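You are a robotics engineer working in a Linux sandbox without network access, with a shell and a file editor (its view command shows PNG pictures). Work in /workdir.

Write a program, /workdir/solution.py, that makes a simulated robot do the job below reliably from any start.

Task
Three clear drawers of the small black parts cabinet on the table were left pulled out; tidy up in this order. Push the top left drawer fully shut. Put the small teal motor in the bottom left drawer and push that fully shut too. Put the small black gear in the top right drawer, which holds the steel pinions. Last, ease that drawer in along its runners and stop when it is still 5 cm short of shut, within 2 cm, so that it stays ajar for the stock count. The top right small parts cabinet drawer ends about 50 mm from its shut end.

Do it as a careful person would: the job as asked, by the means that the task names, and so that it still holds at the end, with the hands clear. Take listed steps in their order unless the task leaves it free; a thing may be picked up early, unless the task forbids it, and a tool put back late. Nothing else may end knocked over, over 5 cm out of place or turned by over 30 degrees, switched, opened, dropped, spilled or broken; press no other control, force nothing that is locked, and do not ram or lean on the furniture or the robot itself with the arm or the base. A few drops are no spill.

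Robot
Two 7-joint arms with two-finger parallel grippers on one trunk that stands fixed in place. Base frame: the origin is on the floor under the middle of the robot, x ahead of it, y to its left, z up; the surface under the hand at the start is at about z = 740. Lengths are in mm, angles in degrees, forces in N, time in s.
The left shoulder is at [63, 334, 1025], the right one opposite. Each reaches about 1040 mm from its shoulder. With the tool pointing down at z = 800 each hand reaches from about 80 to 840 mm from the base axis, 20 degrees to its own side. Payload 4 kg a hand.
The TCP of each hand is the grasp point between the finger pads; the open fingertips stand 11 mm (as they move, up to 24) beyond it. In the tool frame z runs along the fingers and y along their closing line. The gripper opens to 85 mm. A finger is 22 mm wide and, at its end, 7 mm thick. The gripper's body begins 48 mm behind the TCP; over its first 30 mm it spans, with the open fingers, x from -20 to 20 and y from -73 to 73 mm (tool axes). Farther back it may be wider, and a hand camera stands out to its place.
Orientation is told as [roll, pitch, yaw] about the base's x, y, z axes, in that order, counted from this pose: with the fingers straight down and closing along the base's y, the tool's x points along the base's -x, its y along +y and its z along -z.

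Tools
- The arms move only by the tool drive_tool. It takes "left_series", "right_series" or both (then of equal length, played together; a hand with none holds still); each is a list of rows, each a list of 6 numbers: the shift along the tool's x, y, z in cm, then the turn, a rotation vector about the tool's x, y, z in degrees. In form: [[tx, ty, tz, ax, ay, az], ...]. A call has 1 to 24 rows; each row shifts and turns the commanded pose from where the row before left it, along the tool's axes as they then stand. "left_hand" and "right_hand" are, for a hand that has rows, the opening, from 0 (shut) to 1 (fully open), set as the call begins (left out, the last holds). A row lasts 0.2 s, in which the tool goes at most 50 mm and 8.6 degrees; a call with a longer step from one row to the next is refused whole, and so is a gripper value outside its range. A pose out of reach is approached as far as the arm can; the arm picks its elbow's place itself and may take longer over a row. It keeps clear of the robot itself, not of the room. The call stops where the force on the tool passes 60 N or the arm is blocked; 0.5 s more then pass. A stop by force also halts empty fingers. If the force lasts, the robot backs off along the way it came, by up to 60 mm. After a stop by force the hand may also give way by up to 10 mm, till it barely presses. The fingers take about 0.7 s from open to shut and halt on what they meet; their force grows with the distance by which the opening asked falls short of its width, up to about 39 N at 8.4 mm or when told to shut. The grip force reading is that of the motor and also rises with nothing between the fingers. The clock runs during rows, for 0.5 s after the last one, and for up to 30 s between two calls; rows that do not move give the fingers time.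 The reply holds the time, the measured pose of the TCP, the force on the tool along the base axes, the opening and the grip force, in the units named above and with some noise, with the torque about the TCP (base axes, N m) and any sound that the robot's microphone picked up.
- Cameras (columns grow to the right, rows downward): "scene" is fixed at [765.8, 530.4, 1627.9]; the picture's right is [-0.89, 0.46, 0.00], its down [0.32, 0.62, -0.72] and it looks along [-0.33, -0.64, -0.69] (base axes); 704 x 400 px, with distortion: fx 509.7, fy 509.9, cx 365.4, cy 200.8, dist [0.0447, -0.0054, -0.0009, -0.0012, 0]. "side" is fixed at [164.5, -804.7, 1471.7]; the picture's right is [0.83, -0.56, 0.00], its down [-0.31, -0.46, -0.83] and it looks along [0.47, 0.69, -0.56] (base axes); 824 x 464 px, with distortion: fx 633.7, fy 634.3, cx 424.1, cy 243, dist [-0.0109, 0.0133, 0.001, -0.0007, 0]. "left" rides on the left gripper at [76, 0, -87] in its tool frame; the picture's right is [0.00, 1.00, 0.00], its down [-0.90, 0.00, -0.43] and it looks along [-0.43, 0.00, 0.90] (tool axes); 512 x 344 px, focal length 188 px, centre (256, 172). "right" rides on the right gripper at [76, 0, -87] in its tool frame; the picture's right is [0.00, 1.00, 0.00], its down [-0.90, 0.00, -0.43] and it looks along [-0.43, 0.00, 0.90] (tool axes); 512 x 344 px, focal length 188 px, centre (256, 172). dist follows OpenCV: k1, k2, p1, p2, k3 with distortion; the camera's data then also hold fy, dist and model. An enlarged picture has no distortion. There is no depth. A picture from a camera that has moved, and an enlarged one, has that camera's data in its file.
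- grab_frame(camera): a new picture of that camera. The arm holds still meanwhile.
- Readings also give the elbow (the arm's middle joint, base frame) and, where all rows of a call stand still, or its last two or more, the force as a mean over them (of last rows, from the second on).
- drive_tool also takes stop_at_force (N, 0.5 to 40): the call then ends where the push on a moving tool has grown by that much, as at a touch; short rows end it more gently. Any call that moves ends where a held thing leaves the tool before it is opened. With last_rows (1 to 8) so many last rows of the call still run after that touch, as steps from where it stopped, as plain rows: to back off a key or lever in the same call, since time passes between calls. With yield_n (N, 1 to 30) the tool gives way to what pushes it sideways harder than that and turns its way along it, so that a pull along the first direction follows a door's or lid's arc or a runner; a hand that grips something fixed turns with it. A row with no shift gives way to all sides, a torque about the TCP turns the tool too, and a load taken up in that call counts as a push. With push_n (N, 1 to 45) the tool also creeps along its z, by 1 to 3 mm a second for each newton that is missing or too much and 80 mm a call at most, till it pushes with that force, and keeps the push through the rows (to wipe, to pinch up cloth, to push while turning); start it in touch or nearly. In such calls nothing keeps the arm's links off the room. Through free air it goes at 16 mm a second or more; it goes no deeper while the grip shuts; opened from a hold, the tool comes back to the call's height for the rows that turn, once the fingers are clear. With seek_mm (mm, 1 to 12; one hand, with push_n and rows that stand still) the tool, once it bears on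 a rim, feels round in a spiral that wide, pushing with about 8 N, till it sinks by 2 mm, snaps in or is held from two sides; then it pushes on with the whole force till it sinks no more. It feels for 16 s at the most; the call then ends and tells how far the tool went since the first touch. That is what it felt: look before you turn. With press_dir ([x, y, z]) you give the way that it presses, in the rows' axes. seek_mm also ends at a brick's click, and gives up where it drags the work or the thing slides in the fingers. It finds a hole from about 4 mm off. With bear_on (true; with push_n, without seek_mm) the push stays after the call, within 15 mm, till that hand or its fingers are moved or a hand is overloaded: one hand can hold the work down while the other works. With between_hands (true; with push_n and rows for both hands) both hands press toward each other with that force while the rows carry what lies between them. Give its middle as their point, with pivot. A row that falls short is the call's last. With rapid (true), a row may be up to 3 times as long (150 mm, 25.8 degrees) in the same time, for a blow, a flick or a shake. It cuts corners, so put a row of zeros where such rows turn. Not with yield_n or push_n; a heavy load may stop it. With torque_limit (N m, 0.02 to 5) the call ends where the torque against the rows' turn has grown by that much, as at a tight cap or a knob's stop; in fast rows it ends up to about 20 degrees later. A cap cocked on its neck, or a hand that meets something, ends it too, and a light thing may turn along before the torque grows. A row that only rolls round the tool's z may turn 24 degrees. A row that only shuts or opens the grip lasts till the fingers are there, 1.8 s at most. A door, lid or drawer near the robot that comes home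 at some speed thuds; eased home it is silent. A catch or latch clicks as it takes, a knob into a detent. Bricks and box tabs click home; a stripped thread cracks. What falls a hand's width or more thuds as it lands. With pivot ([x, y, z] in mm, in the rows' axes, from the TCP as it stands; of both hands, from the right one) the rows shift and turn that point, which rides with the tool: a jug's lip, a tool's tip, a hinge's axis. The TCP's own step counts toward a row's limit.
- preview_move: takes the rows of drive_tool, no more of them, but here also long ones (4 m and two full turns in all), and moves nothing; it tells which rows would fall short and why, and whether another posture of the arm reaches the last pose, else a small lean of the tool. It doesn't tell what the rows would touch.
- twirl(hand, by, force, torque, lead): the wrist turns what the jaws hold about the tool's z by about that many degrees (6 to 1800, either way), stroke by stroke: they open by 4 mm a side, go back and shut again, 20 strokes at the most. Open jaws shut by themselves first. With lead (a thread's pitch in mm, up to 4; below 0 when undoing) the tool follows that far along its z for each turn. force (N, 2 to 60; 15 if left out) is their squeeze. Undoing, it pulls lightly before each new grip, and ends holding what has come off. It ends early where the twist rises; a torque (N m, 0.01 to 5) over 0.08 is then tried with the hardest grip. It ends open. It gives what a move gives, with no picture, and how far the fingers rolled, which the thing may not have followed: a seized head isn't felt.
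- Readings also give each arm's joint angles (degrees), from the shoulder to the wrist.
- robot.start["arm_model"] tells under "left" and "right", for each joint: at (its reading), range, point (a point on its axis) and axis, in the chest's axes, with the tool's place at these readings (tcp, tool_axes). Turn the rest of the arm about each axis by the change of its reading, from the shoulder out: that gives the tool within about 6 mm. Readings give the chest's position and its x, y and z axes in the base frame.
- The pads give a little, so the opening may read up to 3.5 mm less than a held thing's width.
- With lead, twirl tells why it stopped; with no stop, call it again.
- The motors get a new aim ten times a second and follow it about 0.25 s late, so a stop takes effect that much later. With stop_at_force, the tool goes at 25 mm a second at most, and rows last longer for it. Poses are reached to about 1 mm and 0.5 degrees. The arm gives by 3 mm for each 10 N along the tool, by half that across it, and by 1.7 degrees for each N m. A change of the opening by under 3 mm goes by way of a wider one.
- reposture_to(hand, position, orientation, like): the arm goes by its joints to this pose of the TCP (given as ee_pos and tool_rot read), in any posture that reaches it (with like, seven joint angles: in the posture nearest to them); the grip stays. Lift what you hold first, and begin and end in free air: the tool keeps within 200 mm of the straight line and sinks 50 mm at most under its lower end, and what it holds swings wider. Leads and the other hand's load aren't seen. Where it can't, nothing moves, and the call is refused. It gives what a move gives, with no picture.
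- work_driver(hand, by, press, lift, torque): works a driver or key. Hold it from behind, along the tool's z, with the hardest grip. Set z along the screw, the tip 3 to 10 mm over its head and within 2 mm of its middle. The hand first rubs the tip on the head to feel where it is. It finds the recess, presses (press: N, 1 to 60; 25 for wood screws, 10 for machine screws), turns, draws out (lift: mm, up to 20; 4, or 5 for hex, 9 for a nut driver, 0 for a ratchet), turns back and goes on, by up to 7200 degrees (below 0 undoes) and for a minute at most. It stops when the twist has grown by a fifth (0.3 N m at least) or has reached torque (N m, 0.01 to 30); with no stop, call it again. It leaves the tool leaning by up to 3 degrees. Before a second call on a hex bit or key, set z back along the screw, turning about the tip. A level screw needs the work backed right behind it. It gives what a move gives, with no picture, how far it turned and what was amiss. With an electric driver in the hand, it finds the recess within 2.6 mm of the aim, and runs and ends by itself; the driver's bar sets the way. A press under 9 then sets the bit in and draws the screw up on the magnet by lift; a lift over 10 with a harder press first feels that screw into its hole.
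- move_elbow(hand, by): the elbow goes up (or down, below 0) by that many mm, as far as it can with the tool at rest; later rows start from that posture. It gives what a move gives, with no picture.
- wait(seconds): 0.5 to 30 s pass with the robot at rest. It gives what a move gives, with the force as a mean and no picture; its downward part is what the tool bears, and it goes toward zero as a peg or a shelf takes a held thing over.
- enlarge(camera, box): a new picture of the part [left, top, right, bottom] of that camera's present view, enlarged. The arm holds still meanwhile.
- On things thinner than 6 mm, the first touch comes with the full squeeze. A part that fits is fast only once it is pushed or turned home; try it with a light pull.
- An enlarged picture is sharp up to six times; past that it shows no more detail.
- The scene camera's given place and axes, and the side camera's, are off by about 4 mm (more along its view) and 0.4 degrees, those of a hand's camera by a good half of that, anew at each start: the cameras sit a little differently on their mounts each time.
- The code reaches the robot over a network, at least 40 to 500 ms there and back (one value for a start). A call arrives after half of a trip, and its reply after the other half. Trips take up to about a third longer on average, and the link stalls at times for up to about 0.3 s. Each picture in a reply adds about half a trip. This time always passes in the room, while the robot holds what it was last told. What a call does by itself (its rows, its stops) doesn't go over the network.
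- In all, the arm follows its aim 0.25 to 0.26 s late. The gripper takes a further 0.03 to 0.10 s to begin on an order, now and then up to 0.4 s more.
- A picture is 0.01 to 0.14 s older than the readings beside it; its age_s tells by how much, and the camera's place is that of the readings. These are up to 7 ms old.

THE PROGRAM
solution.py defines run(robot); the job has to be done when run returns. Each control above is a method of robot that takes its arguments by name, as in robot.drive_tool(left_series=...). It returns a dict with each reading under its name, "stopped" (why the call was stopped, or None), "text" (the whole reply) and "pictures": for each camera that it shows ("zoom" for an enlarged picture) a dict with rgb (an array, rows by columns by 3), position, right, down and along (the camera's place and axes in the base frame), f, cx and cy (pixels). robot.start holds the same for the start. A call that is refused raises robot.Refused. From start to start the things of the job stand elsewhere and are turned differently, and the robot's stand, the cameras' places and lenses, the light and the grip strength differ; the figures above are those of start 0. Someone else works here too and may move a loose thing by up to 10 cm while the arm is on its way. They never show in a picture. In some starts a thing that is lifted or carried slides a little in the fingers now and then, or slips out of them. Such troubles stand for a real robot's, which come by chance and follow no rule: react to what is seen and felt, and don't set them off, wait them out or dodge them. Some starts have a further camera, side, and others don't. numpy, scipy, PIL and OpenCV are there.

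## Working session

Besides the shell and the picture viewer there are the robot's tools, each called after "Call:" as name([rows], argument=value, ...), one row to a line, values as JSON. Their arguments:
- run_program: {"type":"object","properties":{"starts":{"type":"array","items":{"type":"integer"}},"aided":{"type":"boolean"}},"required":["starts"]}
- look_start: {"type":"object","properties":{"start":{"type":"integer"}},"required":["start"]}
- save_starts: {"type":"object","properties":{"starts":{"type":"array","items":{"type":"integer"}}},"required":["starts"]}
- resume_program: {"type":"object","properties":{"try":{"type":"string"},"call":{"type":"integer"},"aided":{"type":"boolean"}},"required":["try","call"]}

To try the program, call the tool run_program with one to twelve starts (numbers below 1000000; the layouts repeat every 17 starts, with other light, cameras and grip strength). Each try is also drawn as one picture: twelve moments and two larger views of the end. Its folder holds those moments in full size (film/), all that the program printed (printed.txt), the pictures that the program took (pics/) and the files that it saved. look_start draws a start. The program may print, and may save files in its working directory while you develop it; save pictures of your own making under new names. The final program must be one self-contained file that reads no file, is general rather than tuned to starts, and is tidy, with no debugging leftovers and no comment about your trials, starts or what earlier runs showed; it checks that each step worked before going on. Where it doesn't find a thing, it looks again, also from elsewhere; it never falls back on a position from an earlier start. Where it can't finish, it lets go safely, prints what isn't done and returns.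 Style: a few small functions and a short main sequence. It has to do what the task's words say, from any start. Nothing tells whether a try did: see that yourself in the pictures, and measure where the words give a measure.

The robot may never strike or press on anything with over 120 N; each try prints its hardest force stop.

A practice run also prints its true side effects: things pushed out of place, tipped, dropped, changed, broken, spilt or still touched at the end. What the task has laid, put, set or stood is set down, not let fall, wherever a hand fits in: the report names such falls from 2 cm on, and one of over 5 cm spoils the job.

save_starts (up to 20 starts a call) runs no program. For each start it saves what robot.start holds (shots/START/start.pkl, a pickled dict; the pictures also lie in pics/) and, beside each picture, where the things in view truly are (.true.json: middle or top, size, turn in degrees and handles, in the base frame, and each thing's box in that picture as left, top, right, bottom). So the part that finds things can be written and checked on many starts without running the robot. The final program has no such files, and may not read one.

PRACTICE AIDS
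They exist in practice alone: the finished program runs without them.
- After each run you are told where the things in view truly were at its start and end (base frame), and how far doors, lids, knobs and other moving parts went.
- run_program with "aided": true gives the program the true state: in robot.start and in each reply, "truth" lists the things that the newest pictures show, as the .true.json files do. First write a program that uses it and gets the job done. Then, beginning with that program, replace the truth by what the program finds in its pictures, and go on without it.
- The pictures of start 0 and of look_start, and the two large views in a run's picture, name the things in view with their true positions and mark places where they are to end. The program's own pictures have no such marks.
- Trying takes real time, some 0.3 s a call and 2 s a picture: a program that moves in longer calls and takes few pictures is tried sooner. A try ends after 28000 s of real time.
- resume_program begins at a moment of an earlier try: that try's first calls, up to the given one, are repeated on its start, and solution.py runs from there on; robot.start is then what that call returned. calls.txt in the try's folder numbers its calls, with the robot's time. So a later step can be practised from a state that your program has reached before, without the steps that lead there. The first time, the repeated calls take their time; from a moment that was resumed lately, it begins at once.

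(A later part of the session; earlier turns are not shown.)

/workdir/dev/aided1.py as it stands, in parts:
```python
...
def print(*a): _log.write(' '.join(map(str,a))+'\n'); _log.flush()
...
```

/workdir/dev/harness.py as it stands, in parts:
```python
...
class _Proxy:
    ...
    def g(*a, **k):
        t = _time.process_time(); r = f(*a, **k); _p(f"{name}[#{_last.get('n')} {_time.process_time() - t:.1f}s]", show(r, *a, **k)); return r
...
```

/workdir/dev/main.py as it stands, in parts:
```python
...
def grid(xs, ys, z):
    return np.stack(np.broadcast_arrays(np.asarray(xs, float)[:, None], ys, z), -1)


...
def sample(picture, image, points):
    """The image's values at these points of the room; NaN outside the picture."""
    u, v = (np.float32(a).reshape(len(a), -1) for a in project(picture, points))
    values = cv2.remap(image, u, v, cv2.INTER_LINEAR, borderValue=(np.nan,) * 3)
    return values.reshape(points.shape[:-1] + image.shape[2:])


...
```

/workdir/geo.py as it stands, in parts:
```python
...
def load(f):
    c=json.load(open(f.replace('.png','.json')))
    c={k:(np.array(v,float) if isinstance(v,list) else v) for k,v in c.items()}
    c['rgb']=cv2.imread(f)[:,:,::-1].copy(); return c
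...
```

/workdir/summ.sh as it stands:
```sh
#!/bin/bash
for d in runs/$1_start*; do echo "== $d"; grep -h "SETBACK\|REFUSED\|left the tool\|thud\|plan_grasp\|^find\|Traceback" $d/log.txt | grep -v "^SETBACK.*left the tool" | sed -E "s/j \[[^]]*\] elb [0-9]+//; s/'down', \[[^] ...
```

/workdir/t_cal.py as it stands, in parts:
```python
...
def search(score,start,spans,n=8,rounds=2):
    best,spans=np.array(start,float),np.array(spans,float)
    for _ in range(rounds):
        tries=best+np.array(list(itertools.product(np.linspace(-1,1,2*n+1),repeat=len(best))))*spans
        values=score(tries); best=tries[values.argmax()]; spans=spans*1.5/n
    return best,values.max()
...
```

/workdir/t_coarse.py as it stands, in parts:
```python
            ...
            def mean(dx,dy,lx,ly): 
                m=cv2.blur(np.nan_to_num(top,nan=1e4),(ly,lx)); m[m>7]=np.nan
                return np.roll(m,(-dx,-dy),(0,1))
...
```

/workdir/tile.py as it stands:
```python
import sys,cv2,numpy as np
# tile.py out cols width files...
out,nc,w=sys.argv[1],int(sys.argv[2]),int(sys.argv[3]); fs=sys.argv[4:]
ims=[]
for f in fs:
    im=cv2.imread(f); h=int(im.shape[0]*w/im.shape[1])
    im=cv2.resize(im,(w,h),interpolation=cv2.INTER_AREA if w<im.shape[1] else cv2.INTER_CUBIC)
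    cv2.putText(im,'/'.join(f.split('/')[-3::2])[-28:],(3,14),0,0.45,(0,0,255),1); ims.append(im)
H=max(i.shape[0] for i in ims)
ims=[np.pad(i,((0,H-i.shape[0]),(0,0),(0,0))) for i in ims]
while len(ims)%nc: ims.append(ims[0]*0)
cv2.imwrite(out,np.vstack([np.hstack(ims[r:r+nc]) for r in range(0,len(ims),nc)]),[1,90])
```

Call:
run_program(starts=[139,140,141,142,143,144,145,146,147,148,149,150], aided=true)

```text
start 139: the program ran to its end; ended at 282 s after 163 calls; force stops 0; side effects: none; picture: runs/025_start139/film.png
truly, at the start (base frame, mm): top left small parts cabinet drawer middle [770.0, -73.0, 925.0], slid to 80.0 (shut 0.0, open 117.0); spare motor middle [382.0, 259.0, 756.0], turned -80.0 degrees; bottom left small parts cabinet drawer inside top [741.0, -73.0, 752.0], turned -90.0 degrees; bottom left small parts cabinet drawer middle [740.0, -73.0, 770.0], slid to 110.0 (shut 0.0, open 117.0); small spur gear middle [346.0, 26.0, 746.0], turned 30.0 degrees; top right small parts cabinet drawer inside top [741.0, -187.0, 906.0], turned -90.0 degrees; top right small parts cabinet drawer middle [740.0, -187.0, 925.0], slid to 110.0 (shut 0.0, open 117.0); pinion gear middle [696.0, -213.0, 912.0], turned 83.0 degrees; pinion gear middle [693.0, -188.0, 912.0], turned -9.0 degrees; pinion gear middle [698.0, -157.0, 912.0], turned 115.0 degrees; parts scale tare button middle [474.0, -205.0, 759.0], slid to -0.0 (shut 0.0, open 2.0); pinion gear middle [723.0, -217.0, 912.0], turned -37.0 degrees; pinion gear middle [727.0, -187.0, 912.0], turned -113.0 degrees; screw tub middle [530.0, 50.0, 758.0], turned -80.0 degrees; bearing bush middle [724.0, -105.0, 910.0], turned -62.0 degrees
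truly, at the end (base frame, mm): top left small parts cabinet drawer middle [850.0, -73.0, 925.0], slid to -0.0 (shut 0.0, open 117.0); spare motor middle [828.0, -68.0, 768.0], turned 72.0 degrees; bottom left small parts cabinet drawer inside top [851.0, -73.0, 752.0], turned -90.0 degrees; bottom left small parts cabinet drawer middle [850.0, -73.0, 770.0], slid to -0.0 (shut 0.0, open 117.0); small spur gear middle [815.0, -197.0, 913.0], turned -19.0 degrees; top right small parts cabinet drawer inside top [801.0, -187.0, 906.0], turned -90.0 degrees; top right small parts cabinet drawer middle [800.0, -187.0, 925.0], slid to 50.0 (shut 0.0, open 117.0)
truly, parts that move: top left small parts cabinet drawer slides from 0 (shut) to 117 (open) mm: 80 at the start, -0 to 80 on the way, -0 at the end; bottom left small parts cabinet drawer slides from 0 (shut) to 117 (open) mm: 110 at the start, -0 to 110 on the way, -0 at the end; top right small parts cabinet drawer slides from 0 (shut) to 117 (open) mm: 110 at the start, 50 to 111 on the way, 50 at the end; parts scale tare button slides from 0 (shut) to 2 (open) mm: -0 at the start, -0 to -0 on the way, -0 at the end; middle left small parts cabinet drawer slides from 0 (shut) to 117 (open) mm: 0 at the start, 0 to 0 on the way, 0 at the end; middle right small parts cabinet drawer slides from 0 (shut) to 117 (open) mm: 0 at the start, 0 to 0 on the way, 0 at the end; bottom right small parts cabinet drawer slides from 0 (shut) to 117 (open) mm: 0 at the start, 0 to 0 on the way, 0 at the end; light switch rocker turns from -7 (shut) to 7 (open) degrees: 7 at the start, 7 to 7 on the way, 7 at the end
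Done; the top right drawer is open by 50 mm.

start 140: the program ran to its end; ended at 275 s after 165 calls; force stops 0; side effects: none; picture: runs/025_start140/film.png
truly, at the start (base frame, mm): top left small parts cabinet drawer middle [770.0, -73.0, 925.0], slid to 80.0 (shut 0.0, open 117.0); spare motor middle [327.0, 139.0, 756.0], turned -136.0 degrees; bottom left small parts cabinet drawer inside top [741.0, -73.0, 752.0], turned -90.0 degrees; bottom left small parts cabinet drawer middle [740.0, -73.0, 770.0], slid to 110.0 (shut 0.0, open 117.0); small spur gear middle [431.0, 23.0, 746.0], turned -73.0 degrees; top right small parts cabinet drawer inside top [741.0, -187.0, 906.0], turned -90.0 degrees; top right small parts cabinet drawer middle [740.0, -187.0, 925.0], slid to 110.0 (shut 0.0, open 117.0); pinion gear middle [696.0, -213.0, 912.0], turned 83.0 degrees; pinion gear middle [693.0, -188.0, 912.0], turned -9.0 degrees; pinion gear middle [698.0, -157.0, 912.0], turned 115.0 degrees; screw tub middle [530.0, 50.0, 758.0], turned -80.0 degrees; parts scale tare button middle [474.0, -205.0, 759.0], slid to -0.0 (shut 0.0, open 2.0); pinion gear middle [723.0, -217.0, 912.0], turned -37.0 degrees
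truly, at the end (base frame, mm): top left small parts cabinet drawer middle [850.0, -73.0, 925.0], slid to -0.0 (shut 0.0, open 117.0); spare motor middle [833.0, -70.0, 768.0], turned 75.0 degrees; bottom left small parts cabinet drawer middle [850.0, -73.0, 770.0], slid to -0.0 (shut 0.0, open 117.0); small spur gear middle [813.0, -200.0, 913.0], turned -120.0 degrees; top right small parts cabinet drawer middle [798.0, -187.0, 925.0], slid to 51.9 (shut 0.0, open 117.0)
truly, parts that move: top left small parts cabinet drawer slides from 0 (shut) to 117 (open) mm: 80 at the start, -0 to 80 on the way, -0 at the end; bottom left small parts cabinet drawer slides from 0 (shut) to 117 (open) mm: 110 at the start, -0 to 110 on the way, -0 at the end; top right small parts cabinet drawer slides from 0 (shut) to 117 (open) mm: 110 at the start, 51.9 to 110.6 on the way, 51.9 at the end; parts scale tare button slides from 0 (shut) to 2 (open) mm: -0 at the start, -0 to -0 on the way, -0 at the end; middle left small parts cabinet drawer slides from 0 (shut) to 117 (open) mm: 0 at the start, 0 to 0 on the way, 0 at the end; middle right small parts cabinet drawer slides from 0 (shut) to 117 (open) mm: 0 at the start, 0 to 0 on the way, 0 at the end
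Done; the top right drawer is open by 52 mm.

start 141: the program ran to its end; ended at 382 s after 260 calls; force stops 0; side effects: none; picture: runs/025_start141/film.png
truly, at the start (base frame, mm): top left small parts cabinet drawer middle [820.0, 177.0, 925.0], slid to 80.0 (shut 0.0, open 117.0); spare motor middle [364.0, 512.0, 756.0], turned 53.0 degrees; bottom left small parts cabinet drawer inside top [792.0, 177.0, 752.0], turned -90.0 degrees; bottom left small parts cabinet drawer middle [790.0, 177.0, 770.0], slid to 110.0 (shut 0.0, open 117.0); small spur gear middle [353.0, 213.0, 746.0], turned -42.0 degrees; top right small parts cabinet drawer inside top [792.0, 63.0, 906.0], turned -90.0 degrees; top right small parts cabinet drawer middle [790.0, 63.0, 925.0], slid to 110.0 (shut 0.0, open 117.0)
truly, at the end (base frame, mm): top left small parts cabinet drawer middle [900.0, 177.0, 925.0], slid to -0.0 (shut 0.0, open 117.0); spare motor middle [886.0, 179.0, 768.0], turned -108.0 degrees; bottom left small parts cabinet drawer middle [900.0, 177.0, 770.0], slid to -0.0 (shut 0.0, open 117.0); small spur gear middle [859.0, 50.0, 918.0], turned -73.0 degrees; top right small parts cabinet drawer inside top [848.0, 63.0, 906.0], turned -90.0 degrees; top right small parts cabinet drawer middle [846.0, 63.0, 925.0], slid to 53.7 (shut 0.0, open 117.0); hand brush middle [610.0, -450.0, 999.0], turned -90.0 degrees
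truly, parts that move: top left small parts cabinet drawer slides from 0 (shut) to 117 (open) mm: 80 at the start, -0 to 80 on the way, -0 at the end; bottom left small parts cabinet drawer slides from 0 (shut) to 117 (open) mm: 110 at the start, -0 to 110 on the way, -0 at the end; top right small parts cabinet drawer slides from 0 (shut) to 117 (open) mm: 110 at the start, 53.7 to 110.8 on the way, 53.7 at the end; top tool cabinet drawer slides from 0 (shut) to 375 (open) mm: 0 at the start, 0 to 0 on the way, 0 at the end; second tool cabinet drawer slides from 0 (shut) to 375 (open) mm: 0 at the start, 0 to 0 on the way, 0 at the end; parts scale tare button slides from 0 (shut) to 2 (open) mm: -0 at the start, -0 to -0 on the way, -0 at the end; middle left small parts cabinet drawer slides from 0 (shut) to 117 (open) mm: 0 at the start, 0 to 0 on the way, 0 at the end
Done; the top right drawer is open by 52 mm.

start 142: the program ran to its end; ended at 322 s after 162 calls; force stops 0; side effects: none; picture: runs/025_start142/film.png
truly, at the start (base frame, mm): top left small parts cabinet drawer middle [870.0, -73.0, 925.0], slid to 80.0 (shut 0.0, open 117.0); spare motor middle [426.0, 172.0, 756.0], turned -101.0 degrees; bottom left small parts cabinet drawer inside top [841.0, -73.0, 752.0], turned -90.0 degrees; bottom left small parts cabinet drawer middle [840.0, -73.0, 770.0], slid to 110.0 (shut 0.0, open 117.0); small spur gear middle [383.0, -48.0, 746.0], turned 2.0 degrees; top right small parts cabinet drawer inside top [841.0, -187.0, 906.0], turned -90.0 degrees; top right small parts cabinet drawer middle [840.0, -187.0, 925.0], slid to 110.0 (shut 0.0, open 117.0)
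truly, at the end (base frame, mm): top left small parts cabinet drawer middle [950.0, -73.0, 925.0], slid to -0.0 (shut 0.0, open 117.0); spare motor middle [933.0, -72.0, 768.0], turned -108.0 degrees; bottom left small parts cabinet drawer inside top [951.0, -73.0, 752.0], turned -90.0 degrees; bottom left small parts cabinet drawer middle [950.0, -73.0, 770.0], slid to -0.0 (shut 0.0, open 117.0); small spur gear middle [912.0, -200.0, 913.0], turned -35.0 degrees; top right small parts cabinet drawer inside top [900.0, -187.0, 906.0], turned -90.0 degrees; top right small parts cabinet drawer middle [899.0, -187.0, 925.0], slid to 51.0 (shut 0.0, open 117.0)
truly, parts that move: top left small parts cabinet drawer slides from 0 (shut) to 117 (open) mm: 80 at the start, -0 to 80 on the way, -0 at the end; bottom left small parts cabinet drawer slides from 0 (shut) to 117 (open) mm: 110 at the start, -0 to 110 on the way, -0 at the end; top right small parts cabinet drawer slides from 0 (shut) to 117 (open) mm: 110 at the start, 51 to 113.7 on the way, 51 at the end; parts scale tare button slides from 0 (shut) to 2 (open) mm: -0 at the start, -0 to -0 on the way, -0 at the end; middle left small parts cabinet drawer slides from 0 (shut) to 117 (open) mm: 0 at the start, 0 to 0 on the way, 0 at the end; middle right small parts cabinet drawer slides from 0 (shut) to 117 (open) mm: 0 at the start, 0 to 0 on the way, 0 at the end
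Done; the top right drawer is open by 50 mm.

start 143: the program ran to its end; ended at 354 s after 187 calls; force stops 0; side effects: none; picture: runs/025_start143/film.png
truly, at the start (base frame, mm): top left small parts cabinet drawer middle [920.0, -23.0, 925.0], slid to 80.0 (shut 0.0, open 117.0); spare motor middle [464.0, 62.0, 756.0], turned 38.0 degrees; bottom left small parts cabinet drawer inside top [891.0, -23.0, 752.0], turned -90.0 degrees; bottom left small parts cabinet drawer middle [890.0, -23.0, 770.0], slid to 110.0 (shut 0.0, open 117.0); small spur gear middle [573.0, 70.0, 746.0], turned -149.0 degrees; top right small parts cabinet drawer inside top [891.0, -137.0, 906.0], turned -90.0 degrees; top right small parts cabinet drawer middle [890.0, -137.0, 925.0], slid to 110.0 (shut 0.0, open 117.0)
truly, at the end (base frame, mm): top left small parts cabinet drawer middle [1000.0, -23.0, 925.0], slid to -0.0 (shut 0.0, open 117.0); spare motor middle [980.0, -21.0, 768.0], turned 73.0 degrees; bottom left small parts cabinet drawer inside top [1001.0, -23.0, 752.0], turned -90.0 degrees; bottom left small parts cabinet drawer middle [1000.0, -23.0, 770.0], slid to -0.0 (shut 0.0, open 117.0); small spur gear middle [964.0, -151.0, 913.0], turned 180.0 degrees; top right small parts cabinet drawer middle [951.0, -137.0, 925.0], slid to 49.3 (shut 0.0, open 117.0)
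truly, parts that move: top left small parts cabinet drawer slides from 0 (shut) to 117 (open) mm: 80 at the start, -0 to 80 on the way, -0 at the end; bottom left small parts cabinet drawer slides from 0 (shut) to 117 (open) mm: 110 at the start, -0 to 110 on the way, -0 at the end; top right small parts cabinet drawer slides from 0 (shut) to 117 (open) mm: 110 at the start, 49.3 to 110.6 on the way, 49.3 at the end; parts scale tare button slides from 0 (shut) to 2 (open) mm: -0 at the start, -0 to -0 on the way, -0 at the end; middle left small parts cabinet drawer slides from 0 (shut) to 117 (open) mm: 0 at the start, 0 to 0 on the way, 0 at the end
Done; the top right drawer is open by 48 mm.

start 144: the program ran to its end; ended at 275 s after 163 calls; force stops 0; side effects: none; picture: runs/025_start144/film.png
truly, at the start (base frame, mm): top left small parts cabinet drawer middle [776.0, -454.0, 925.0], slid to 80.0 (shut 0.0, open 117.0); spare motor middle [476.0, -2.0, 756.0], turned -174.0 degrees; bottom left small parts cabinet drawer inside top [756.0, -434.0, 752.0], turned -135.0 degrees; bottom left small parts cabinet drawer middle [754.0, -433.0, 770.0], slid to 110.0 (shut 0.0, open 117.0); small spur gear middle [577.0, -106.0, 746.0], turned -177.0 degrees; top right small parts cabinet drawer inside top [675.0, -515.0, 906.0], turned -135.0 degrees; top right small parts cabinet drawer middle [674.0, -514.0, 925.0], slid to 110.0 (shut 0.0, open 117.0)
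truly, at the end (base frame, mm): top left small parts cabinet drawer middle [832.0, -511.0, 925.0], slid to -0.0 (shut 0.0, open 117.0); spare motor middle [818.0, -496.0, 768.0], turned 27.0 degrees; bottom left small parts cabinet drawer middle [832.0, -511.0, 770.0], slid to -0.0 (shut 0.0, open 117.0); small spur gear middle [715.0, -574.0, 913.0], turned 117.0 degrees; top right small parts cabinet drawer inside top [716.0, -556.0, 906.0], turned -135.0 degrees; top right small parts cabinet drawer middle [715.0, -555.0, 925.0], slid to 51.9 (shut 0.0, open 117.0)
truly, parts that move: top left small parts cabinet drawer slides from 0 (shut) to 117 (open) mm: 80 at the start, -0 to 80 on the way, -0 at the end; bottom left small parts cabinet drawer slides from 0 (shut) to 117 (open) mm: 110 at the start, -0 to 110 on the way, -0 at the end; top right small parts cabinet drawer slides from 0 (shut) to 117 (open) mm: 110 at the start, 51.9 to 116.3 on the way, 51.9 at the end; parts scale tare button slides from 0 (shut) to 2 (open) mm: -0 at the start, -0 to -0 on the way, -0 at the end; middle left small parts cabinet drawer slides from 0 (shut) to 117 (open) mm: 0 at the start, 0 to 0 on the way, 0 at the end; middle right small parts cabinet drawer slides from 0 (shut) to 117 (open) mm: 0 at the start, 0 to 0 on the way, 0 at the end
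Done; the top right drawer is open by 52 mm.

start 145: the program ran to its end; ended at 364 s after 188 calls; force stops 0; side effects: none; picture: runs/025_start145/film.png
truly, at the start (base frame, mm): top left small parts cabinet drawer middle [920.0, -423.0, 925.0], slid to 80.0 (shut 0.0, open 117.0); spare motor middle [504.0, -241.0, 756.0], turned -74.0 degrees; bottom left small parts cabinet drawer inside top [891.0, -423.0, 752.0], turned -90.0 degrees; bottom left small parts cabinet drawer middle [890.0, -423.0, 770.0], slid to 110.0 (shut 0.0, open 117.0); small spur gear middle [448.0, -361.0, 746.0], turned -68.0 degrees; top right small parts cabinet drawer middle [890.0, -537.0, 925.0], slid to 110.0 (shut 0.0, open 117.0)
truly, at the end (base frame, mm): top left small parts cabinet drawer middle [1000.0, -423.0, 925.0], slid to -0.0 (shut 0.0, open 117.0); spare motor middle [982.0, -421.0, 768.0], turned -108.0 degrees; bottom left small parts cabinet drawer middle [1000.0, -423.0, 770.0], slid to -0.0 (shut 0.0, open 117.0); small spur gear middle [964.0, -550.0, 913.0], turned -122.0 degrees; top right small parts cabinet drawer inside top [952.0, -537.0, 906.0], turned -90.0 degrees; top right small parts cabinet drawer middle [951.0, -537.0, 925.0], slid to 49.3 (shut 0.0, open 117.0)
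truly, parts that move: top left small parts cabinet drawer slides from 0 (shut) to 117 (open) mm: 80 at the start, -0 to 80 on the way, -0 at the end; bottom left small parts cabinet drawer slides from 0 (shut) to 117 (open) mm: 110 at the start, -0 to 110 on the way, -0 at the end; top right small parts cabinet drawer slides from 0 (shut) to 117 (open) mm: 110 at the start, 49.3 to 110.6 on the way, 49.3 at the end; parts scale tare button slides from 0 (shut) to 2 (open) mm: -0 at the start, -0 to -0 on the way, -0 at the end; middle left small parts cabinet drawer slides from 0 (shut) to 117 (open) mm: 0 at the start, 0 to 0 on the way, 0 at the end
Done; the top right drawer is open by 49 mm.

start 146: the program ran to its end; ended at 332 s after 162 calls; force stops 0; side effects: none; picture: runs/025_start146/film.png
truly, at the start (base frame, mm): top left small parts cabinet drawer middle [920.0, -23.0, 925.0], slid to 80.0 (shut 0.0, open 117.0); spare motor middle [476.0, 210.0, 756.0], turned -162.0 degrees; bottom left small parts cabinet drawer inside top [891.0, -23.0, 752.0], turned -90.0 degrees; bottom left small parts cabinet drawer middle [890.0, -23.0, 770.0], slid to 110.0 (shut 0.0, open 117.0); small spur gear middle [399.0, 26.0, 746.0], turned 171.0 degrees; top right small parts cabinet drawer inside top [891.0, -137.0, 906.0], turned -90.0 degrees; top right small parts cabinet drawer middle [890.0, -137.0, 925.0], slid to 110.0 (shut 0.0, open 117.0)
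truly, at the end (base frame, mm): top left small parts cabinet drawer middle [1000.0, -23.0, 925.0], slid to -0.0 (shut 0.0, open 117.0); spare motor middle [979.0, -22.0, 768.0], turned -112.0 degrees; bottom left small parts cabinet drawer inside top [1001.0, -23.0, 752.0], turned -90.0 degrees; bottom left small parts cabinet drawer middle [1000.0, -23.0, 770.0], slid to -0.0 (shut 0.0, open 117.0); small spur gear middle [960.0, -151.0, 913.0], turned 161.0 degrees; top right small parts cabinet drawer inside top [948.0, -137.0, 906.0], turned -90.0 degrees; top right small parts cabinet drawer middle [946.0, -137.0, 925.0], slid to 53.4 (shut 0.0, open 117.0)
truly, parts that move: top left small parts cabinet drawer slides from 0 (shut) to 117 (open) mm: 80 at the start, -0 to 80 on the way, -0 at the end; bottom left small parts cabinet drawer slides from 0 (shut) to 117 (open) mm: 110 at the start, -0 to 110.2 on the way, -0 at the end; top right small parts cabinet drawer slides from 0 (shut) to 117 (open) mm: 110 at the start, 53.4 to 110 on the way, 53.4 at the end; parts scale tare button slides from 0 (shut) to 2 (open) mm: -0 at the start, -0 to -0 on the way, -0 at the end; middle left small parts cabinet drawer slides from 0 (shut) to 117 (open) mm: 0 at the start, 0 to 0 on the way, 0 at the end; middle right small parts cabinet drawer slides from 0 (shut) to 117 (open) mm: 0 at the start, 0 to 0 on the way, 0 at the end
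Done; the top right drawer is open by 51 mm.

start 147: the program ran to its end; ended at 284 s after 163 calls; force stops 0; side effects: none; picture: runs/025_start147/film.png
truly, at the start (base frame, mm): top left small parts cabinet drawer middle [770.0, 27.0, 925.0], slid to 80.0 (shut 0.0, open 117.0); spare motor middle [429.0, 281.0, 756.0], turned 62.0 degrees; bottom left small parts cabinet drawer inside top [742.0, 27.0, 752.0], turned -90.0 degrees; bottom left small parts cabinet drawer middle [740.0, 27.0, 770.0], slid to 110.0 (shut 0.0, open 117.0); small spur gear middle [352.0, 48.0, 746.0], turned 161.0 degrees; top right small parts cabinet drawer inside top [741.0, -87.0, 906.0], turned -90.0 degrees; top right small parts cabinet drawer middle [740.0, -87.0, 925.0], slid to 110.0 (shut 0.0, open 117.0); parts scale tare button middle [474.0, -105.0, 759.0], slid to -0.0 (shut 0.0, open 2.0); pinion gear middle [693.0, -88.0, 912.0], turned -9.0 degrees; pinion gear middle [696.0, -113.0, 912.0], turned 83.0 degrees; pinion gear middle [698.0, -57.0, 912.0], turned 115.0 degrees; pinion gear middle [723.0, -117.0, 912.0], turned -37.0 degrees; screw tub middle [530.0, 150.0, 758.0], turned -80.0 degrees; pinion gear middle [727.0, -87.0, 912.0], turned -113.0 degrees; pinion gear middle [728.0, -55.0, 912.0], turned 85.0 degrees
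truly, at the end (base frame, mm): top left small parts cabinet drawer middle [850.0, 27.0, 925.0], slid to -0.0 (shut 0.0, open 117.0); spare motor middle [832.0, 29.0, 768.0], turned 73.0 degrees; bottom left small parts cabinet drawer middle [850.0, 27.0, 770.0], slid to -0.0 (shut 0.0, open 117.0); small spur gear middle [813.0, -99.0, 913.0], turned -147.0 degrees; top right small parts cabinet drawer middle [799.0, -87.0, 925.0], slid to 51.1 (shut 0.0, open 117.0); hand brush middle [560.0, -600.0, 999.0], turned -90.0 degrees
truly, parts that move: top left small parts cabinet drawer slides from 0 (shut) to 117 (open) mm: 80 at the start, -0 to 80 on the way, -0 at the end; bottom left small parts cabinet drawer slides from 0 (shut) to 117 (open) mm: 110 at the start, -0 to 110 on the way, -0 at the end; top right small parts cabinet drawer slides from 0 (shut) to 117 (open) mm: 110 at the start, 51.1 to 110 on the way, 51.1 at the end; parts scale tare button slides from 0 (shut) to 2 (open) mm: -0 at the start, -0 to -0 on the way, -0 at the end; middle left small parts cabinet drawer slides from 0 (shut) to 117 (open) mm: 0 at the start, 0 to 0 on the way, 0 at the end; middle right small parts cabinet drawer slides from 0 (shut) to 117 (open) mm: 0 at the start, 0 to 0 on the way, 0 at the end
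Done; the top right drawer is open by 50 mm.

start 148: the program ran to its end; ended at 267 s after 163 calls; force stops 0; side effects: small spur gear was let fall 2 cm into its place; picture: runs/025_start148/film.png
truly, at the start (base frame, mm): top left small parts cabinet drawer middle [920.0, 77.0, 925.0], slid to 80.0 (shut 0.0, open 117.0); spare motor middle [455.0, 145.0, 756.0], turned -154.0 degrees; bottom left small parts cabinet drawer inside top [892.0, 77.0, 752.0], turned -90.0 degrees; bottom left small parts cabinet drawer middle [890.0, 77.0, 770.0], slid to 110.0 (shut 0.0, open 117.0); small spur gear middle [557.0, 259.0, 746.0], turned 88.0 degrees; top right small parts cabinet drawer inside top [891.0, -37.0, 906.0], turned -90.0 degrees; top right small parts cabinet drawer middle [890.0, -37.0, 925.0], slid to 110.0 (shut 0.0, open 117.0)
truly, at the end (base frame, mm): top left small parts cabinet drawer middle [1000.0, 77.0, 925.0], slid to -0.0 (shut 0.0, open 117.0); spare motor middle [981.0, 81.0, 768.0], turned -108.0 degrees; bottom left small parts cabinet drawer middle [1000.0, 77.0, 770.0], slid to -0.0 (shut 0.0, open 117.0); small spur gear middle [971.0, -49.0, 913.0], turned 95.0 degrees; top right small parts cabinet drawer inside top [953.0, -37.0, 906.0], turned -90.0 degrees; top right small parts cabinet drawer middle [951.0, -37.0, 925.0], slid to 48.4 (shut 0.0, open 117.0)
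truly, parts that move: top left small parts cabinet drawer slides from 0 (shut) to 117 (open) mm: 80 at the start, -0 to 80 on the way, -0 at the end; bottom left small parts cabinet drawer slides from 0 (shut) to 117 (open) mm: 110 at the start, -0 to 110 on the way, -0 at the end; top right small parts cabinet drawer slides from 0 (shut) to 117 (open) mm: 110 at the start, 48.4 to 112.8 on the way, 48.4 at the end; parts scale tare button slides from 0 (shut) to 2 (open) mm: -0 at the start, -0 to -0 on the way, -0 at the end; middle left small parts cabinet drawer slides from 0 (shut) to 117 (open) mm: 0 at the start, 0 to 0 on the way, 0 at the end; middle right small parts cabinet drawer slides from 0 (shut) to 117 (open) mm: 0 at the start, 0 to 0 on the way, 0 at the end
Done; the top right drawer is open by 48 mm.

start 149: the program ran to its end; ended at 295 s after 162 calls; force stops 0; side effects: none; picture: runs/025_start149/film.png
truly, at the start (base frame, mm): top left small parts cabinet drawer middle [870.0, -173.0, 925.0], slid to 80.0 (shut 0.0, open 117.0); spare motor middle [379.0, -121.0, 756.0], turned -69.0 degrees; bottom left small parts cabinet drawer inside top [841.0, -173.0, 752.0], turned -90.0 degrees; bottom left small parts cabinet drawer middle [840.0, -173.0, 770.0], slid to 110.0 (shut 0.0, open 117.0); small spur gear middle [498.0, -46.0, 746.0], turned 33.0 degrees; top right small parts cabinet drawer inside top [841.0, -287.0, 906.0], turned -90.0 degrees; top right small parts cabinet drawer middle [840.0, -287.0, 925.0], slid to 110.0 (shut 0.0, open 117.0); parts scale tare button middle [574.0, -305.0, 759.0], slid to -0.0 (shut 0.0, open 2.0)
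truly, at the end (base frame, mm): top left small parts cabinet drawer middle [950.0, -173.0, 925.0], slid to -0.0 (shut 0.0, open 117.0); spare motor middle [931.0, -169.0, 768.0], turned -108.0 degrees; bottom left small parts cabinet drawer middle [950.0, -173.0, 770.0], slid to -0.0 (shut 0.0, open 117.0); small spur gear middle [910.0, -302.0, 913.0], turned 6.0 degrees; top right small parts cabinet drawer inside top [899.0, -287.0, 906.0], turned -90.0 degrees; top right small parts cabinet drawer middle [898.0, -287.0, 925.0], slid to 52.3 (shut 0.0, open 117.0)
truly, parts that move: top left small parts cabinet drawer slides from 0 (shut) to 117 (open) mm: 80 at the start, -0 to 80 on the way, -0 at the end; bottom left small parts cabinet drawer slides from 0 (shut) to 117 (open) mm: 110 at the start, -0 to 110 on the way, -0 at the end; top right small parts cabinet drawer slides from 0 (shut) to 117 (open) mm: 110 at the start, 52.3 to 110 on the way, 52.3 at the end; parts scale tare button slides from 0 (shut) to 2 (open) mm: -0 at the start, -0 to -0 on the way, -0 at the end; middle left small parts cabinet drawer slides from 0 (shut) to 117 (open) mm: 0 at the start, 0 to 0 on the way, 0 at the end; middle right small parts cabinet drawer slides from 0 (shut) to 117 (open) mm: 0 at the start, 0 to 0 on the way, 0 at the end
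Done; the top right drawer is open by 51 mm.

start 150: the program ran to its end; ended at 331 s after 200 calls; force stops 0; side effects: none; picture: runs/025_start150/film.png
truly, at the start (base frame, mm): top left small parts cabinet drawer middle [870.0, 327.0, 925.0], slid to 80.0 (shut 0.0, open 117.0); spare motor middle [524.0, 511.0, 756.0], turned -52.0 degrees; bottom left small parts cabinet drawer inside top [842.0, 327.0, 752.0], turned -90.0 degrees; bottom left small parts cabinet drawer middle [840.0, 327.0, 770.0], slid to 110.0 (shut 0.0, open 117.0); small spur gear middle [378.0, 380.0, 746.0], turned 150.0 degrees; top right small parts cabinet drawer inside top [842.0, 213.0, 906.0], turned -90.0 degrees; top right small parts cabinet drawer middle [840.0, 213.0, 925.0], slid to 110.0 (shut 0.0, open 117.0); hand brush middle [660.0, -300.0, 999.0], turned -90.0 degrees
truly, at the end (base frame, mm): top left small parts cabinet drawer middle [950.0, 327.0, 925.0], slid to -0.0 (shut 0.0, open 117.0); spare motor middle [934.0, 331.0, 768.0], turned -110.0 degrees; bottom left small parts cabinet drawer inside top [952.0, 327.0, 752.0], turned -90.0 degrees; bottom left small parts cabinet drawer middle [950.0, 327.0, 770.0], slid to -0.0 (shut 0.0, open 117.0); small spur gear middle [916.0, 202.0, 913.0], turned 81.0 degrees; top right small parts cabinet drawer inside top [902.0, 213.0, 906.0], turned -90.0 degrees; top right small parts cabinet drawer middle [901.0, 213.0, 925.0], slid to 49.1 (shut 0.0, open 117.0); hand brush middle [660.0, -300.0, 999.0], turned -90.0 degrees
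truly, parts that move: top left small parts cabinet drawer slides from 0 (shut) to 117 (open) mm: 80 at the start, -0 to 80 on the way, -0 at the end; bottom left small parts cabinet drawer slides from 0 (shut) to 117 (open) mm: 110 at the start, -0 to 110.4 on the way, -0 at the end; top right small parts cabinet drawer slides from 0 (shut) to 117 (open) mm: 110 at the start, 49.1 to 110 on the way, 49.1 at the end; parts scale tare button slides from 0 (shut) to 2 (open) mm: -0 at the start, -0 to -0 on the way, -0 at the end; top tool cabinet drawer slides from 0 (shut) to 375 (open) mm: 0 at the start, 0 to 0 on the way, 0 at the end; second tool cabinet drawer slides from 0 (shut) to 375 (open) mm: 0 at the start, 0 to 0 on the way, 0 at the end; middle left small parts cabinet drawer slides from 0 (shut) to 117 (open) mm: 0 at the start, 0 to 0 on the way, 0 at the end
Done; the top right drawer is open by 50 mm.
```

```bash
cd /workdir && cat > t_rel.py <<'EOF'
import glob,re,sys,numpy as np
for d in sorted(sum((glob.glob(f'runs/{r}_*') for r in sys.argv[1].split(',')),[])):
    L=open(d+'/log.txt').read().split('\n'); out=[]
    for i,l in enumerate(L):
        if l.startswith('plan_grasp'):
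            m=re.search(r"'(\w+)', 'az'.*'lean', (\d+).*'down', \[(.*?)\]",l); down=np.array(eval(m[3])); spot=[x for x in L[:i] if x.startswith('choose_spot')][-1].split('] ',1)[1]
            fe=[]
            for x in L[i+1:]:
                if x.startswith('plan_grasp') or ' park ' in x: break
                if ' feel ' in x: fe.append(np.array(eval(re.search(r'feel (\[.*?\])',x)[1])))
            if len(fe)==2: out.append(f"{m[1][0]} tilt {int(m[2])+8} {spot if down[2]>850 else ''} gripz {fe[0][2]-740:.0f} short {fe[1][2]-down[2]:.0f}")
    print(d[9:],out)
EOF
python3 t_rel.py 022,024,025; ./summ.sh 025 | grep -v "^find\|^plan" | cut -c1-110
```

```text
start102 ['r tilt 28  gripz 16 short 9', 'r tilt 24 [-19.0, -13.0, -9.8, -16.9] gripz 5 short 14']
start103 ['l tilt 31  gripz 17 short 10', 'r tilt 33 [-19.0, -13.0, -9.8, -16.9] gripz 8 short 15']
start105 ['l tilt 28  gripz 18 short 9', 'r tilt 24 [-21.0, -13.0, -9.8, -16.9] gripz 7 short 16']
start106 ['l tilt 28  gripz 18 short 9', 'r tilt 24 [-20.0, -13.0, -9.8, -16.9] gripz 7 short 15']
start107 ['l tilt 28  gripz 17 short 9', 'l tilt 24 [-22.0, -13.0, -9.8, -16.9] gripz 6 short 13']
start110 ['r tilt 28  gripz 19 short 10', 'r tilt 24 [-21.0, -13.0, -9.8, -16.9] gripz 5 short 14']
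start111 ['r tilt 28  gripz 17 short 9', 'r tilt 33 [-18.0, -13.0, -9.8, -16.9] gripz 9 short 15']
start113 []
start116 ['l tilt 28  gripz 18 short 9', 'l tilt 24 [-21.0, -10.0, -7.5, -13.0] gripz 6 short 14']
start117 ['r tilt 28  gripz 20 short 9', 'r tilt 24 [-21.0, -13.0, -9.8, -16.9] gripz 4 short 15']
start118 ['r tilt 28  gripz 18 short 9', 'r tilt 24 [-22.0, -13.0, -9.8, -16.9] gripz 8 short 16']
start87 ['r tilt 28  gripz 18 short 9', 'r tilt 24 [-16.0, -13.0, -9.8, -16.9] gripz 5 short 14']
start113 ['l tilt 28  gripz 18 short 9', 'r tilt 24 [-20.0, -10.0, -7.5, -13.0] gripz 7 short 15']
start121 ['l tilt 28  gripz 17 short 9', 'r tilt 24 [-21.0, -13.0, -9.8, -16.9] gripz 6 short 15']
start129 ['l tilt 34  gripz 20 short 12', 'r tilt 33 [-20.0, -13.0, -9.8, -16.9] gripz 7 short 16']
start134 ['r tilt 28  gripz 18 short 9', 'r tilt 24 [-18.0, -10.0, -7.5, -13.0] gripz 7 short 15']
start139 ['l tilt 28  gripz 17 short 9', 'r tilt 24 [-17.0, -13.0, -9.8, -16.9] gripz 8 short 13']
start140 ['l tilt 28  gripz 18 short 9', 'r tilt 24 [-19.0, -13.0, -9.8, -16.9] gripz 4 short 14']
start141 ['l tilt 28  gripz 20 short 9', 'l tilt 24 [-18.0, -13.0, -9.8, -16.9] gripz 6 short 16']
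start142 ['l tilt 28  gripz 18 short 10', 'r tilt 24 [-20.0, -13.0, -9.8, -16.9] gripz 5 short 15']
start143 ['l tilt 31  gripz 19 short 11', 'r tilt 33 [-19.0, -13.0, -9.8, -16.9] gripz 8 short 15']
start144 ['r tilt 28  gripz 18 short 10', 'r tilt 24 [-21.0, -13.0, -9.8, -16.9] gripz 5 short 16']
start145 ['r tilt 28  gripz 18 short 10', 'r tilt 33 [-20.0, -13.0, -9.8, -16.9] gripz 8 short 15']
start146 ['l tilt 31  gripz 18 short 11', 'r tilt 33 [-20.0, -13.0, -9.8, -16.9] gripz 8 short 15']
start147 ['l tilt 28  gripz 17 short 9', 'l tilt 24 [-19.0, -13.0, -9.8, -16.9] gripz 6 short 14']
start148 ['l tilt 28  gripz 18 short 9', 'l tilt 42 [-20.0, -13.0, -9.8, -16.9] gripz 10 short 22']
start149 ['r tilt 28  gripz 18 short 9', 'r tilt 24 [-19.0, -13.0, -9.8, -16.9] gripz 6 short 15']
start150 ['l tilt 28  gripz 18 short 10', 'l tilt 24 [-18.0, -10.0, -7.5, -13.0] gripz 8 short 14']
== runs/025_start139
== runs/025_start140
== runs/025_start141
SETBACK the motor is not where it was
  #110 t=166.7 l go [339.0, 412.8, 839.5] gap 0.0  stopped in row 3 (left hand): the held thing left the tool 
== runs/025_start142
== runs/025_start143
SETBACK the motor is not where it was
== runs/025_start144
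== runs/025_start145
== runs/025_start146
== runs/025_start147
== runs/025_start148
== runs/025_start149
== runs/025_start150
SETBACK the gear is not where it was
```

Call:
save_starts(starts=[151,152,153,154,155,156,157,158,159,160,161,162,163,164,165,166,167,168,169,170])

```text
shots/151: start.pkl, pics/000_scene.true.json, pics/000_right.true.json, pics/000_left.true.json, pics/000_side.true.json
shots/152: start.pkl, pics/000_scene.true.json, pics/000_right.true.json, pics/000_left.true.json, pics/000_side.true.json
shots/153: start.pkl, pics/000_scene.true.json, pics/000_right.true.json, pics/000_left.true.json, pics/000_side.true.json
shots/154: start.pkl, pics/000_scene.true.json, pics/000_right.true.json, pics/000_left.true.json, pics/000_side.true.json
shots/155: start.pkl, pics/000_scene.true.json, pics/000_right.true.json, pics/000_left.true.json, pics/000_side.true.json
shots/156: start.pkl, pics/000_scene.true.json, pics/000_right.true.json, pics/000_left.true.json, pics/000_side.true.json
shots/157: start.pkl, pics/000_scene.true.json, pics/000_right.true.json, pics/000_left.true.json, pics/000_side.true.json
shots/158: start.pkl, pics/000_scene.true.json, pics/000_right.true.json, pics/000_left.true.json, pics/000_side.true.json
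shots/159: start.pkl, pics/000_scene.true.json, pics/000_right.true.json, pics/000_left.true.json, pics/000_side.true.json
shots/160: start.pkl, pics/000_scene.true.json, pics/000_right.true.json, pics/000_left.true.json, pics/000_side.true.json
shots/161: start.pkl, pics/000_scene.true.json, pics/000_right.true.json, pics/000_left.true.json, pics/000_side.true.json
shots/162: start.pkl, pics/000_scene.true.json, pics/000_right.true.json, pics/000_left.true.json, pics/000_side.true.json
shots/163: start.pkl, pics/000_scene.true.json, pics/000_right.true.json, pics/000_left.true.json, pics/000_side.true.json
shots/164: start.pkl, pics/000_scene.true.json, pics/000_right.true.json, pics/000_left.true.json, pics/000_side.true.json
shots/165: start.pkl, pics/000_scene.true.json, pics/000_right.true.json, pics/000_left.true.json, pics/000_side.true.json
shots/166: start.pkl, pics/000_scene.true.json, pics/000_right.true.json, pics/000_left.true.json, pics/000_side.true.json
shots/167: start.pkl, pics/000_scene.true.json, pics/000_right.true.json, pics/000_left.true.json, pics/000_side.true.json
shots/168: start.pkl, pics/000_scene.true.json, pics/000_right.true.json, pics/000_left.true.json, pics/000_side.true.json
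shots/169: start.pkl, pics/000_scene.true.json, pics/000_right.true.json, pics/000_left.true.json, pics/000_side.true.json
shots/170: start.pkl, pics/000_scene.true.json, pics/000_right.true.json, pics/000_left.true.json, pics/000_side.true.json
```

Call:
save_starts(starts=[171,172,173,174,175,176,177,178,179,180,181,182,183,184,185,186,187,188,189,190])

```text
shots/171: start.pkl, pics/000_scene.true.json, pics/000_right.true.json, pics/000_left.true.json, pics/000_side.true.json
shots/172: start.pkl, pics/000_scene.true.json, pics/000_right.true.json, pics/000_left.true.json, pics/000_side.true.json
shots/173: start.pkl, pics/000_scene.true.json, pics/000_right.true.json, pics/000_left.true.json, pics/000_side.true.json
shots/174: start.pkl, pics/000_scene.true.json, pics/000_right.true.json, pics/000_left.true.json, pics/000_side.true.json
shots/175: start.pkl, pics/000_scene.true.json, pics/000_right.true.json, pics/000_left.true.json, pics/000_side.true.json
shots/176: start.pkl, pics/000_scene.true.json, pics/000_right.true.json, pics/000_left.true.json, pics/000_side.true.json
shots/177: start.pkl, pics/000_scene.true.json, pics/000_right.true.json, pics/000_left.true.json, pics/000_side.true.json
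shots/178: start.pkl, pics/000_scene.true.json, pics/000_right.true.json, pics/000_left.true.json, pics/000_side.true.json
shots/179: start.pkl, pics/000_scene.true.json, pics/000_right.true.json, pics/000_left.true.json, pics/000_side.true.json
shots/180: start.pkl, pics/000_scene.true.json, pics/000_right.true.json, pics/000_left.true.json, pics/000_side.true.json
shots/181: start.pkl, pics/000_scene.true.json, pics/000_right.true.json, pics/000_left.true.json, pics/000_side.true.json
shots/182: start.pkl, pics/000_scene.true.json, pics/000_right.true.json, pics/000_left.true.json, pics/000_side.true.json
shots/183: start.pkl, pics/000_scene.true.json, pics/000_right.true.json, pics/000_left.true.json, pics/000_side.true.json
shots/184: start.pkl, pics/000_scene.true.json, pics/000_right.true.json, pics/000_left.true.json, pics/000_side.true.json
shots/185: start.pkl, pics/000_scene.true.json, pics/000_right.true.json, pics/000_left.true.json, pics/000_side.true.json
shots/186: start.pkl, pics/000_scene.true.json, pics/000_right.true.json, pics/000_left.true.json, pics/000_side.true.json
shots/187: start.pkl, pics/000_scene.true.json, pics/000_right.true.json, pics/000_left.true.json, pics/000_side.true.json
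shots/188: start.pkl, pics/000_scene.true.json, pics/000_right.true.json, pics/000_left.true.json, pics/000_side.true.json
shots/189: start.pkl, pics/000_scene.true.json, pics/000_right.true.json, pics/000_left.true.json, pics/000_side.true.json
shots/190: start.pkl, pics/000_scene.true.json, pics/000_right.true.json, pics/000_left.true.json, pics/000_side.true.json
```

Call:
save_starts(starts=[191,192,193,194,195,196,197,198,199,200,201,202,203,204,205,206,207,208,209,210])

```text
shots/191: start.pkl, pics/000_scene.true.json, pics/000_right.true.json, pics/000_left.true.json, pics/000_side.true.json
shots/192: start.pkl, pics/000_scene.true.json, pics/000_right.true.json, pics/000_left.true.json, pics/000_side.true.json
shots/193: start.pkl, pics/000_scene.true.json, pics/000_right.true.json, pics/000_left.true.json, pics/000_side.true.json
shots/194: start.pkl, pics/000_scene.true.json, pics/000_right.true.json, pics/000_left.true.json, pics/000_side.true.json
shots/195: start.pkl, pics/000_scene.true.json, pics/000_right.true.json, pics/000_left.true.json, pics/000_side.true.json
shots/196: start.pkl, pics/000_scene.true.json, pics/000_right.true.json, pics/000_left.true.json, pics/000_side.true.json
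shots/197: start.pkl, pics/000_scene.true.json, pics/000_right.true.json, pics/000_left.true.json, pics/000_side.true.json
shots/198: start.pkl, pics/000_scene.true.json, pics/000_right.true.json, pics/000_left.true.json, pics/000_side.true.json
shots/199: start.pkl, pics/000_scene.true.json, pics/000_right.true.json, pics/000_left.true.json, pics/000_side.true.json
shots/200: start.pkl, pics/000_scene.true.json, pics/000_right.true.json, pics/000_left.true.json, pics/000_side.true.json
shots/201: start.pkl, pics/000_scene.true.json, pics/000_right.true.json, pics/000_left.true.json, pics/000_side.true.json
shots/202: start.pkl, pics/000_scene.true.json, pics/000_right.true.json, pics/000_left.true.json, pics/000_side.true.json
shots/203: start.pkl, pics/000_scene.true.json, pics/000_right.true.json, pics/000_left.true.json, pics/000_side.true.json
shots/204: start.pkl, pics/000_scene.true.json, pics/000_right.true.json, pics/000_left.true.json, pics/000_side.true.json
shots/205: start.pkl, pics/000_scene.true.json, pics/000_right.true.json, pics/000_left.true.json, pics/000_side.true.json
shots/206: start.pkl, pics/000_scene.true.json, pics/000_right.true.json, pics/000_left.true.json, pics/000_side.true.json
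shots/207: start.pkl, pics/000_scene.true.json, pics/000_right.true.json, pics/000_left.true.json, pics/000_side.true.json
shots/208: start.pkl, pics/000_scene.true.json, pics/000_right.true.json, pics/000_left.true.json, pics/000_side.true.json
shots/209: start.pkl, pics/000_scene.true.json, pics/000_right.true.json, pics/000_left.true.json, pics/000_side.true.json
shots/210: start.pkl, pics/000_scene.true.json, pics/000_right.true.json, pics/000_left.true.json, pics/000_side.true.json
```

Call:
save_starts(starts=[211,212,213,214,215,216,217,218,219,220,221,222,223,224,225,226,227,228,229,230])

```text
shots/211: start.pkl, pics/000_scene.true.json, pics/000_right.true.json, pics/000_left.true.json, pics/000_side.true.json
shots/212: start.pkl, pics/000_scene.true.json, pics/000_right.true.json, pics/000_left.true.json, pics/000_side.true.json
shots/213: start.pkl, pics/000_scene.true.json, pics/000_right.true.json, pics/000_left.true.json, pics/000_side.true.json
shots/214: start.pkl, pics/000_scene.true.json, pics/000_right.true.json, pics/000_left.true.json, pics/000_side.true.json
shots/215: start.pkl, pics/000_scene.true.json, pics/000_right.true.json, pics/000_left.true.json, pics/000_side.true.json
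shots/216: start.pkl, pics/000_scene.true.json, pics/000_right.true.json, pics/000_left.true.json, pics/000_side.true.json
shots/217: start.pkl, pics/000_scene.true.json, pics/000_right.true.json, pics/000_left.true.json, pics/000_side.true.json
shots/218: start.pkl, pics/000_scene.true.json, pics/000_right.true.json, pics/000_left.true.json, pics/000_side.true.json
shots/219: start.pkl, pics/000_scene.true.json, pics/000_right.true.json, pics/000_left.true.json, pics/000_side.true.json
shots/220: start.pkl, pics/000_scene.true.json, pics/000_right.true.json, pics/000_left.true.json, pics/000_side.true.json
shots/221: start.pkl, pics/000_scene.true.json, pics/000_right.true.json, pics/000_left.true.json, pics/000_side.true.json
shots/222: start.pkl, pics/000_scene.true.json, pics/000_right.true.json, pics/000_left.true.json, pics/000_side.true.json
shots/223: start.pkl, pics/000_scene.true.json, pics/000_right.true.json, pics/000_left.true.json, pics/000_side.true.json
shots/224: start.pkl, pics/000_scene.true.json, pics/000_right.true.json, pics/000_left.true.json, pics/000_side.true.json
shots/225: start.pkl, pics/000_scene.true.json, pics/000_right.true.json, pics/000_left.true.json, pics/000_side.true.json
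shots/226: start.pkl, pics/000_scene.true.json, pics/000_right.true.json, pics/000_left.true.json, pics/000_side.true.json
shots/227: start.pkl, pics/000_scene.true.json, pics/000_right.true.json, pics/000_left.true.json, pics/000_side.true.json
shots/228: start.pkl, pics/000_scene.true.json, pics/000_right.true.json, pics/000_left.true.json, pics/000_side.true.json
shots/229: start.pkl, pics/000_scene.true.json, pics/000_right.true.json, pics/000_left.true.json, pics/000_side.true.json
shots/230: start.pkl, pics/000_scene.true.json, pics/000_right.true.json, pics/000_left.true.json, pics/000_side.true.json
```

```bash
cd /workdir && cat > t_ext.py <<'EOF'
import glob, cv2, numpy as np, os, json, sys, warnings
warnings.simplefilter('ignore')
sys.path.insert(0,'dev'); import main as M
R=[]
lo=int(sys.argv[1])
for d in glob.glob('shots/*'):
    s=int(d.split('/')[-1])
    if s<lo: continue
    for c in ('left','right'):
        f=f'{d}/pics/000_{c}.png'; rgb=np.float32(cv2.imread(f)[...,::-1]); im=rgb.mean(2); p={a:np.array(b) for a,b in json.load(open(f[:-3]+'json')).items()}
        t=np.nan_to_num(np.nanpercentile(M.sample(p,im,M.grid(np.arange(300,700,10),np.arange(-200,300,10),740)),70))
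        b=rgb[-20:-4,215:300]; g=np.log(b.mean((0,1))); noise=np.std(b.mean(2)-cv2.blur(b.mean(2),(3,3)))/b.mean()
        gx=np.hypot(cv2.Sobel(im,-1,1,0),cv2.Sobel(im,-1,0,1))[180:]; sharp=np.percentile(gx,99.7)/(np.percentile(im[180:],85)+1)
        R.append((s,c[0],dict(table=t,body=b.mean(),gr=g[1]-g[0],bg=g[2]-g[1],noise=noise,sharp=sharp)))
for k in R[0][2]:
    S=sorted(R,key=lambda r:r[2][k]); f=lambda r:f'{r[0]}{r[1]}:{r[2][k]:.3g}'
    print(k,'low',*map(f,S[:5]),'| med',f(S[len(S)//2]),'| high',*map(f,S[-6:]))
print('no side camera:',[s for s in sorted({r[0] for r in R}) if not os.path.exists(f'shots/{s}/pics/000_side.png')][:20])
EOF
python3 t_ext.py 151
```

```text
table low 167l:101 199l:109 184l:126 218l:133 201l:137 | med 166r:176 | high 219l:218 191r:222 186r:234 171r:234 219r:240 229r:248
body low 199l:13.1 182l:18.8 195l:20.5 222l:20.9 188l:22.3 | med 223l:34 | high 194r:45.3 184l:45.9 171r:46.3 191r:47 207l:49.4 201r:50.1
gr low 153r:-0.362 218l:-0.24 204l:-0.191 208r:-0.188 227l:-0.179 | med 166r:-0.0697 | high 207l:0.0105 230l:0.0119 194l:0.0231 183l:0.0348 155l:0.0772 226r:0.117
bg low 153r:-0.305 218l:-0.259 203r:-0.242 223r:-0.241 199l:-0.241 | med 191l:-0.118 | high 177r:-0.0352 230l:-0.0318 226r:-0.0289 156l:-0.024 202r:-0.00262 202l:0.00166
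noise low 191r:0.0132 177r:0.014 210r:0.0141 192l:0.0146 171r:0.0148 | med 196r:0.0197 | high 222l:0.0314 182l:0.0366 178l:0.0378 229l:0.038 199l:0.0495 207l:0.319
sharp low 189l:2.38 183l:2.4 154l:2.42 219r:2.45 229r:2.49 | med 214l:3.69 | high 214r:4.85 153r:4.86 184r:5.16 156r:5.21 155r:5.45 225r:5.68
no side camera: []
```

```bash
cd /workdir && diff -q dev/main.py dev/main_v7.py; python3 tile.py v/a.jpg 3 420 shots/207/pics/000_left.png shots/153/pics/000_right.png shots/199/pics/000_left.png shots/218/pics/000_left.png shots/226/pics/000_right.png shots/229/pics/000_right.png
```

```text
(no output)
```

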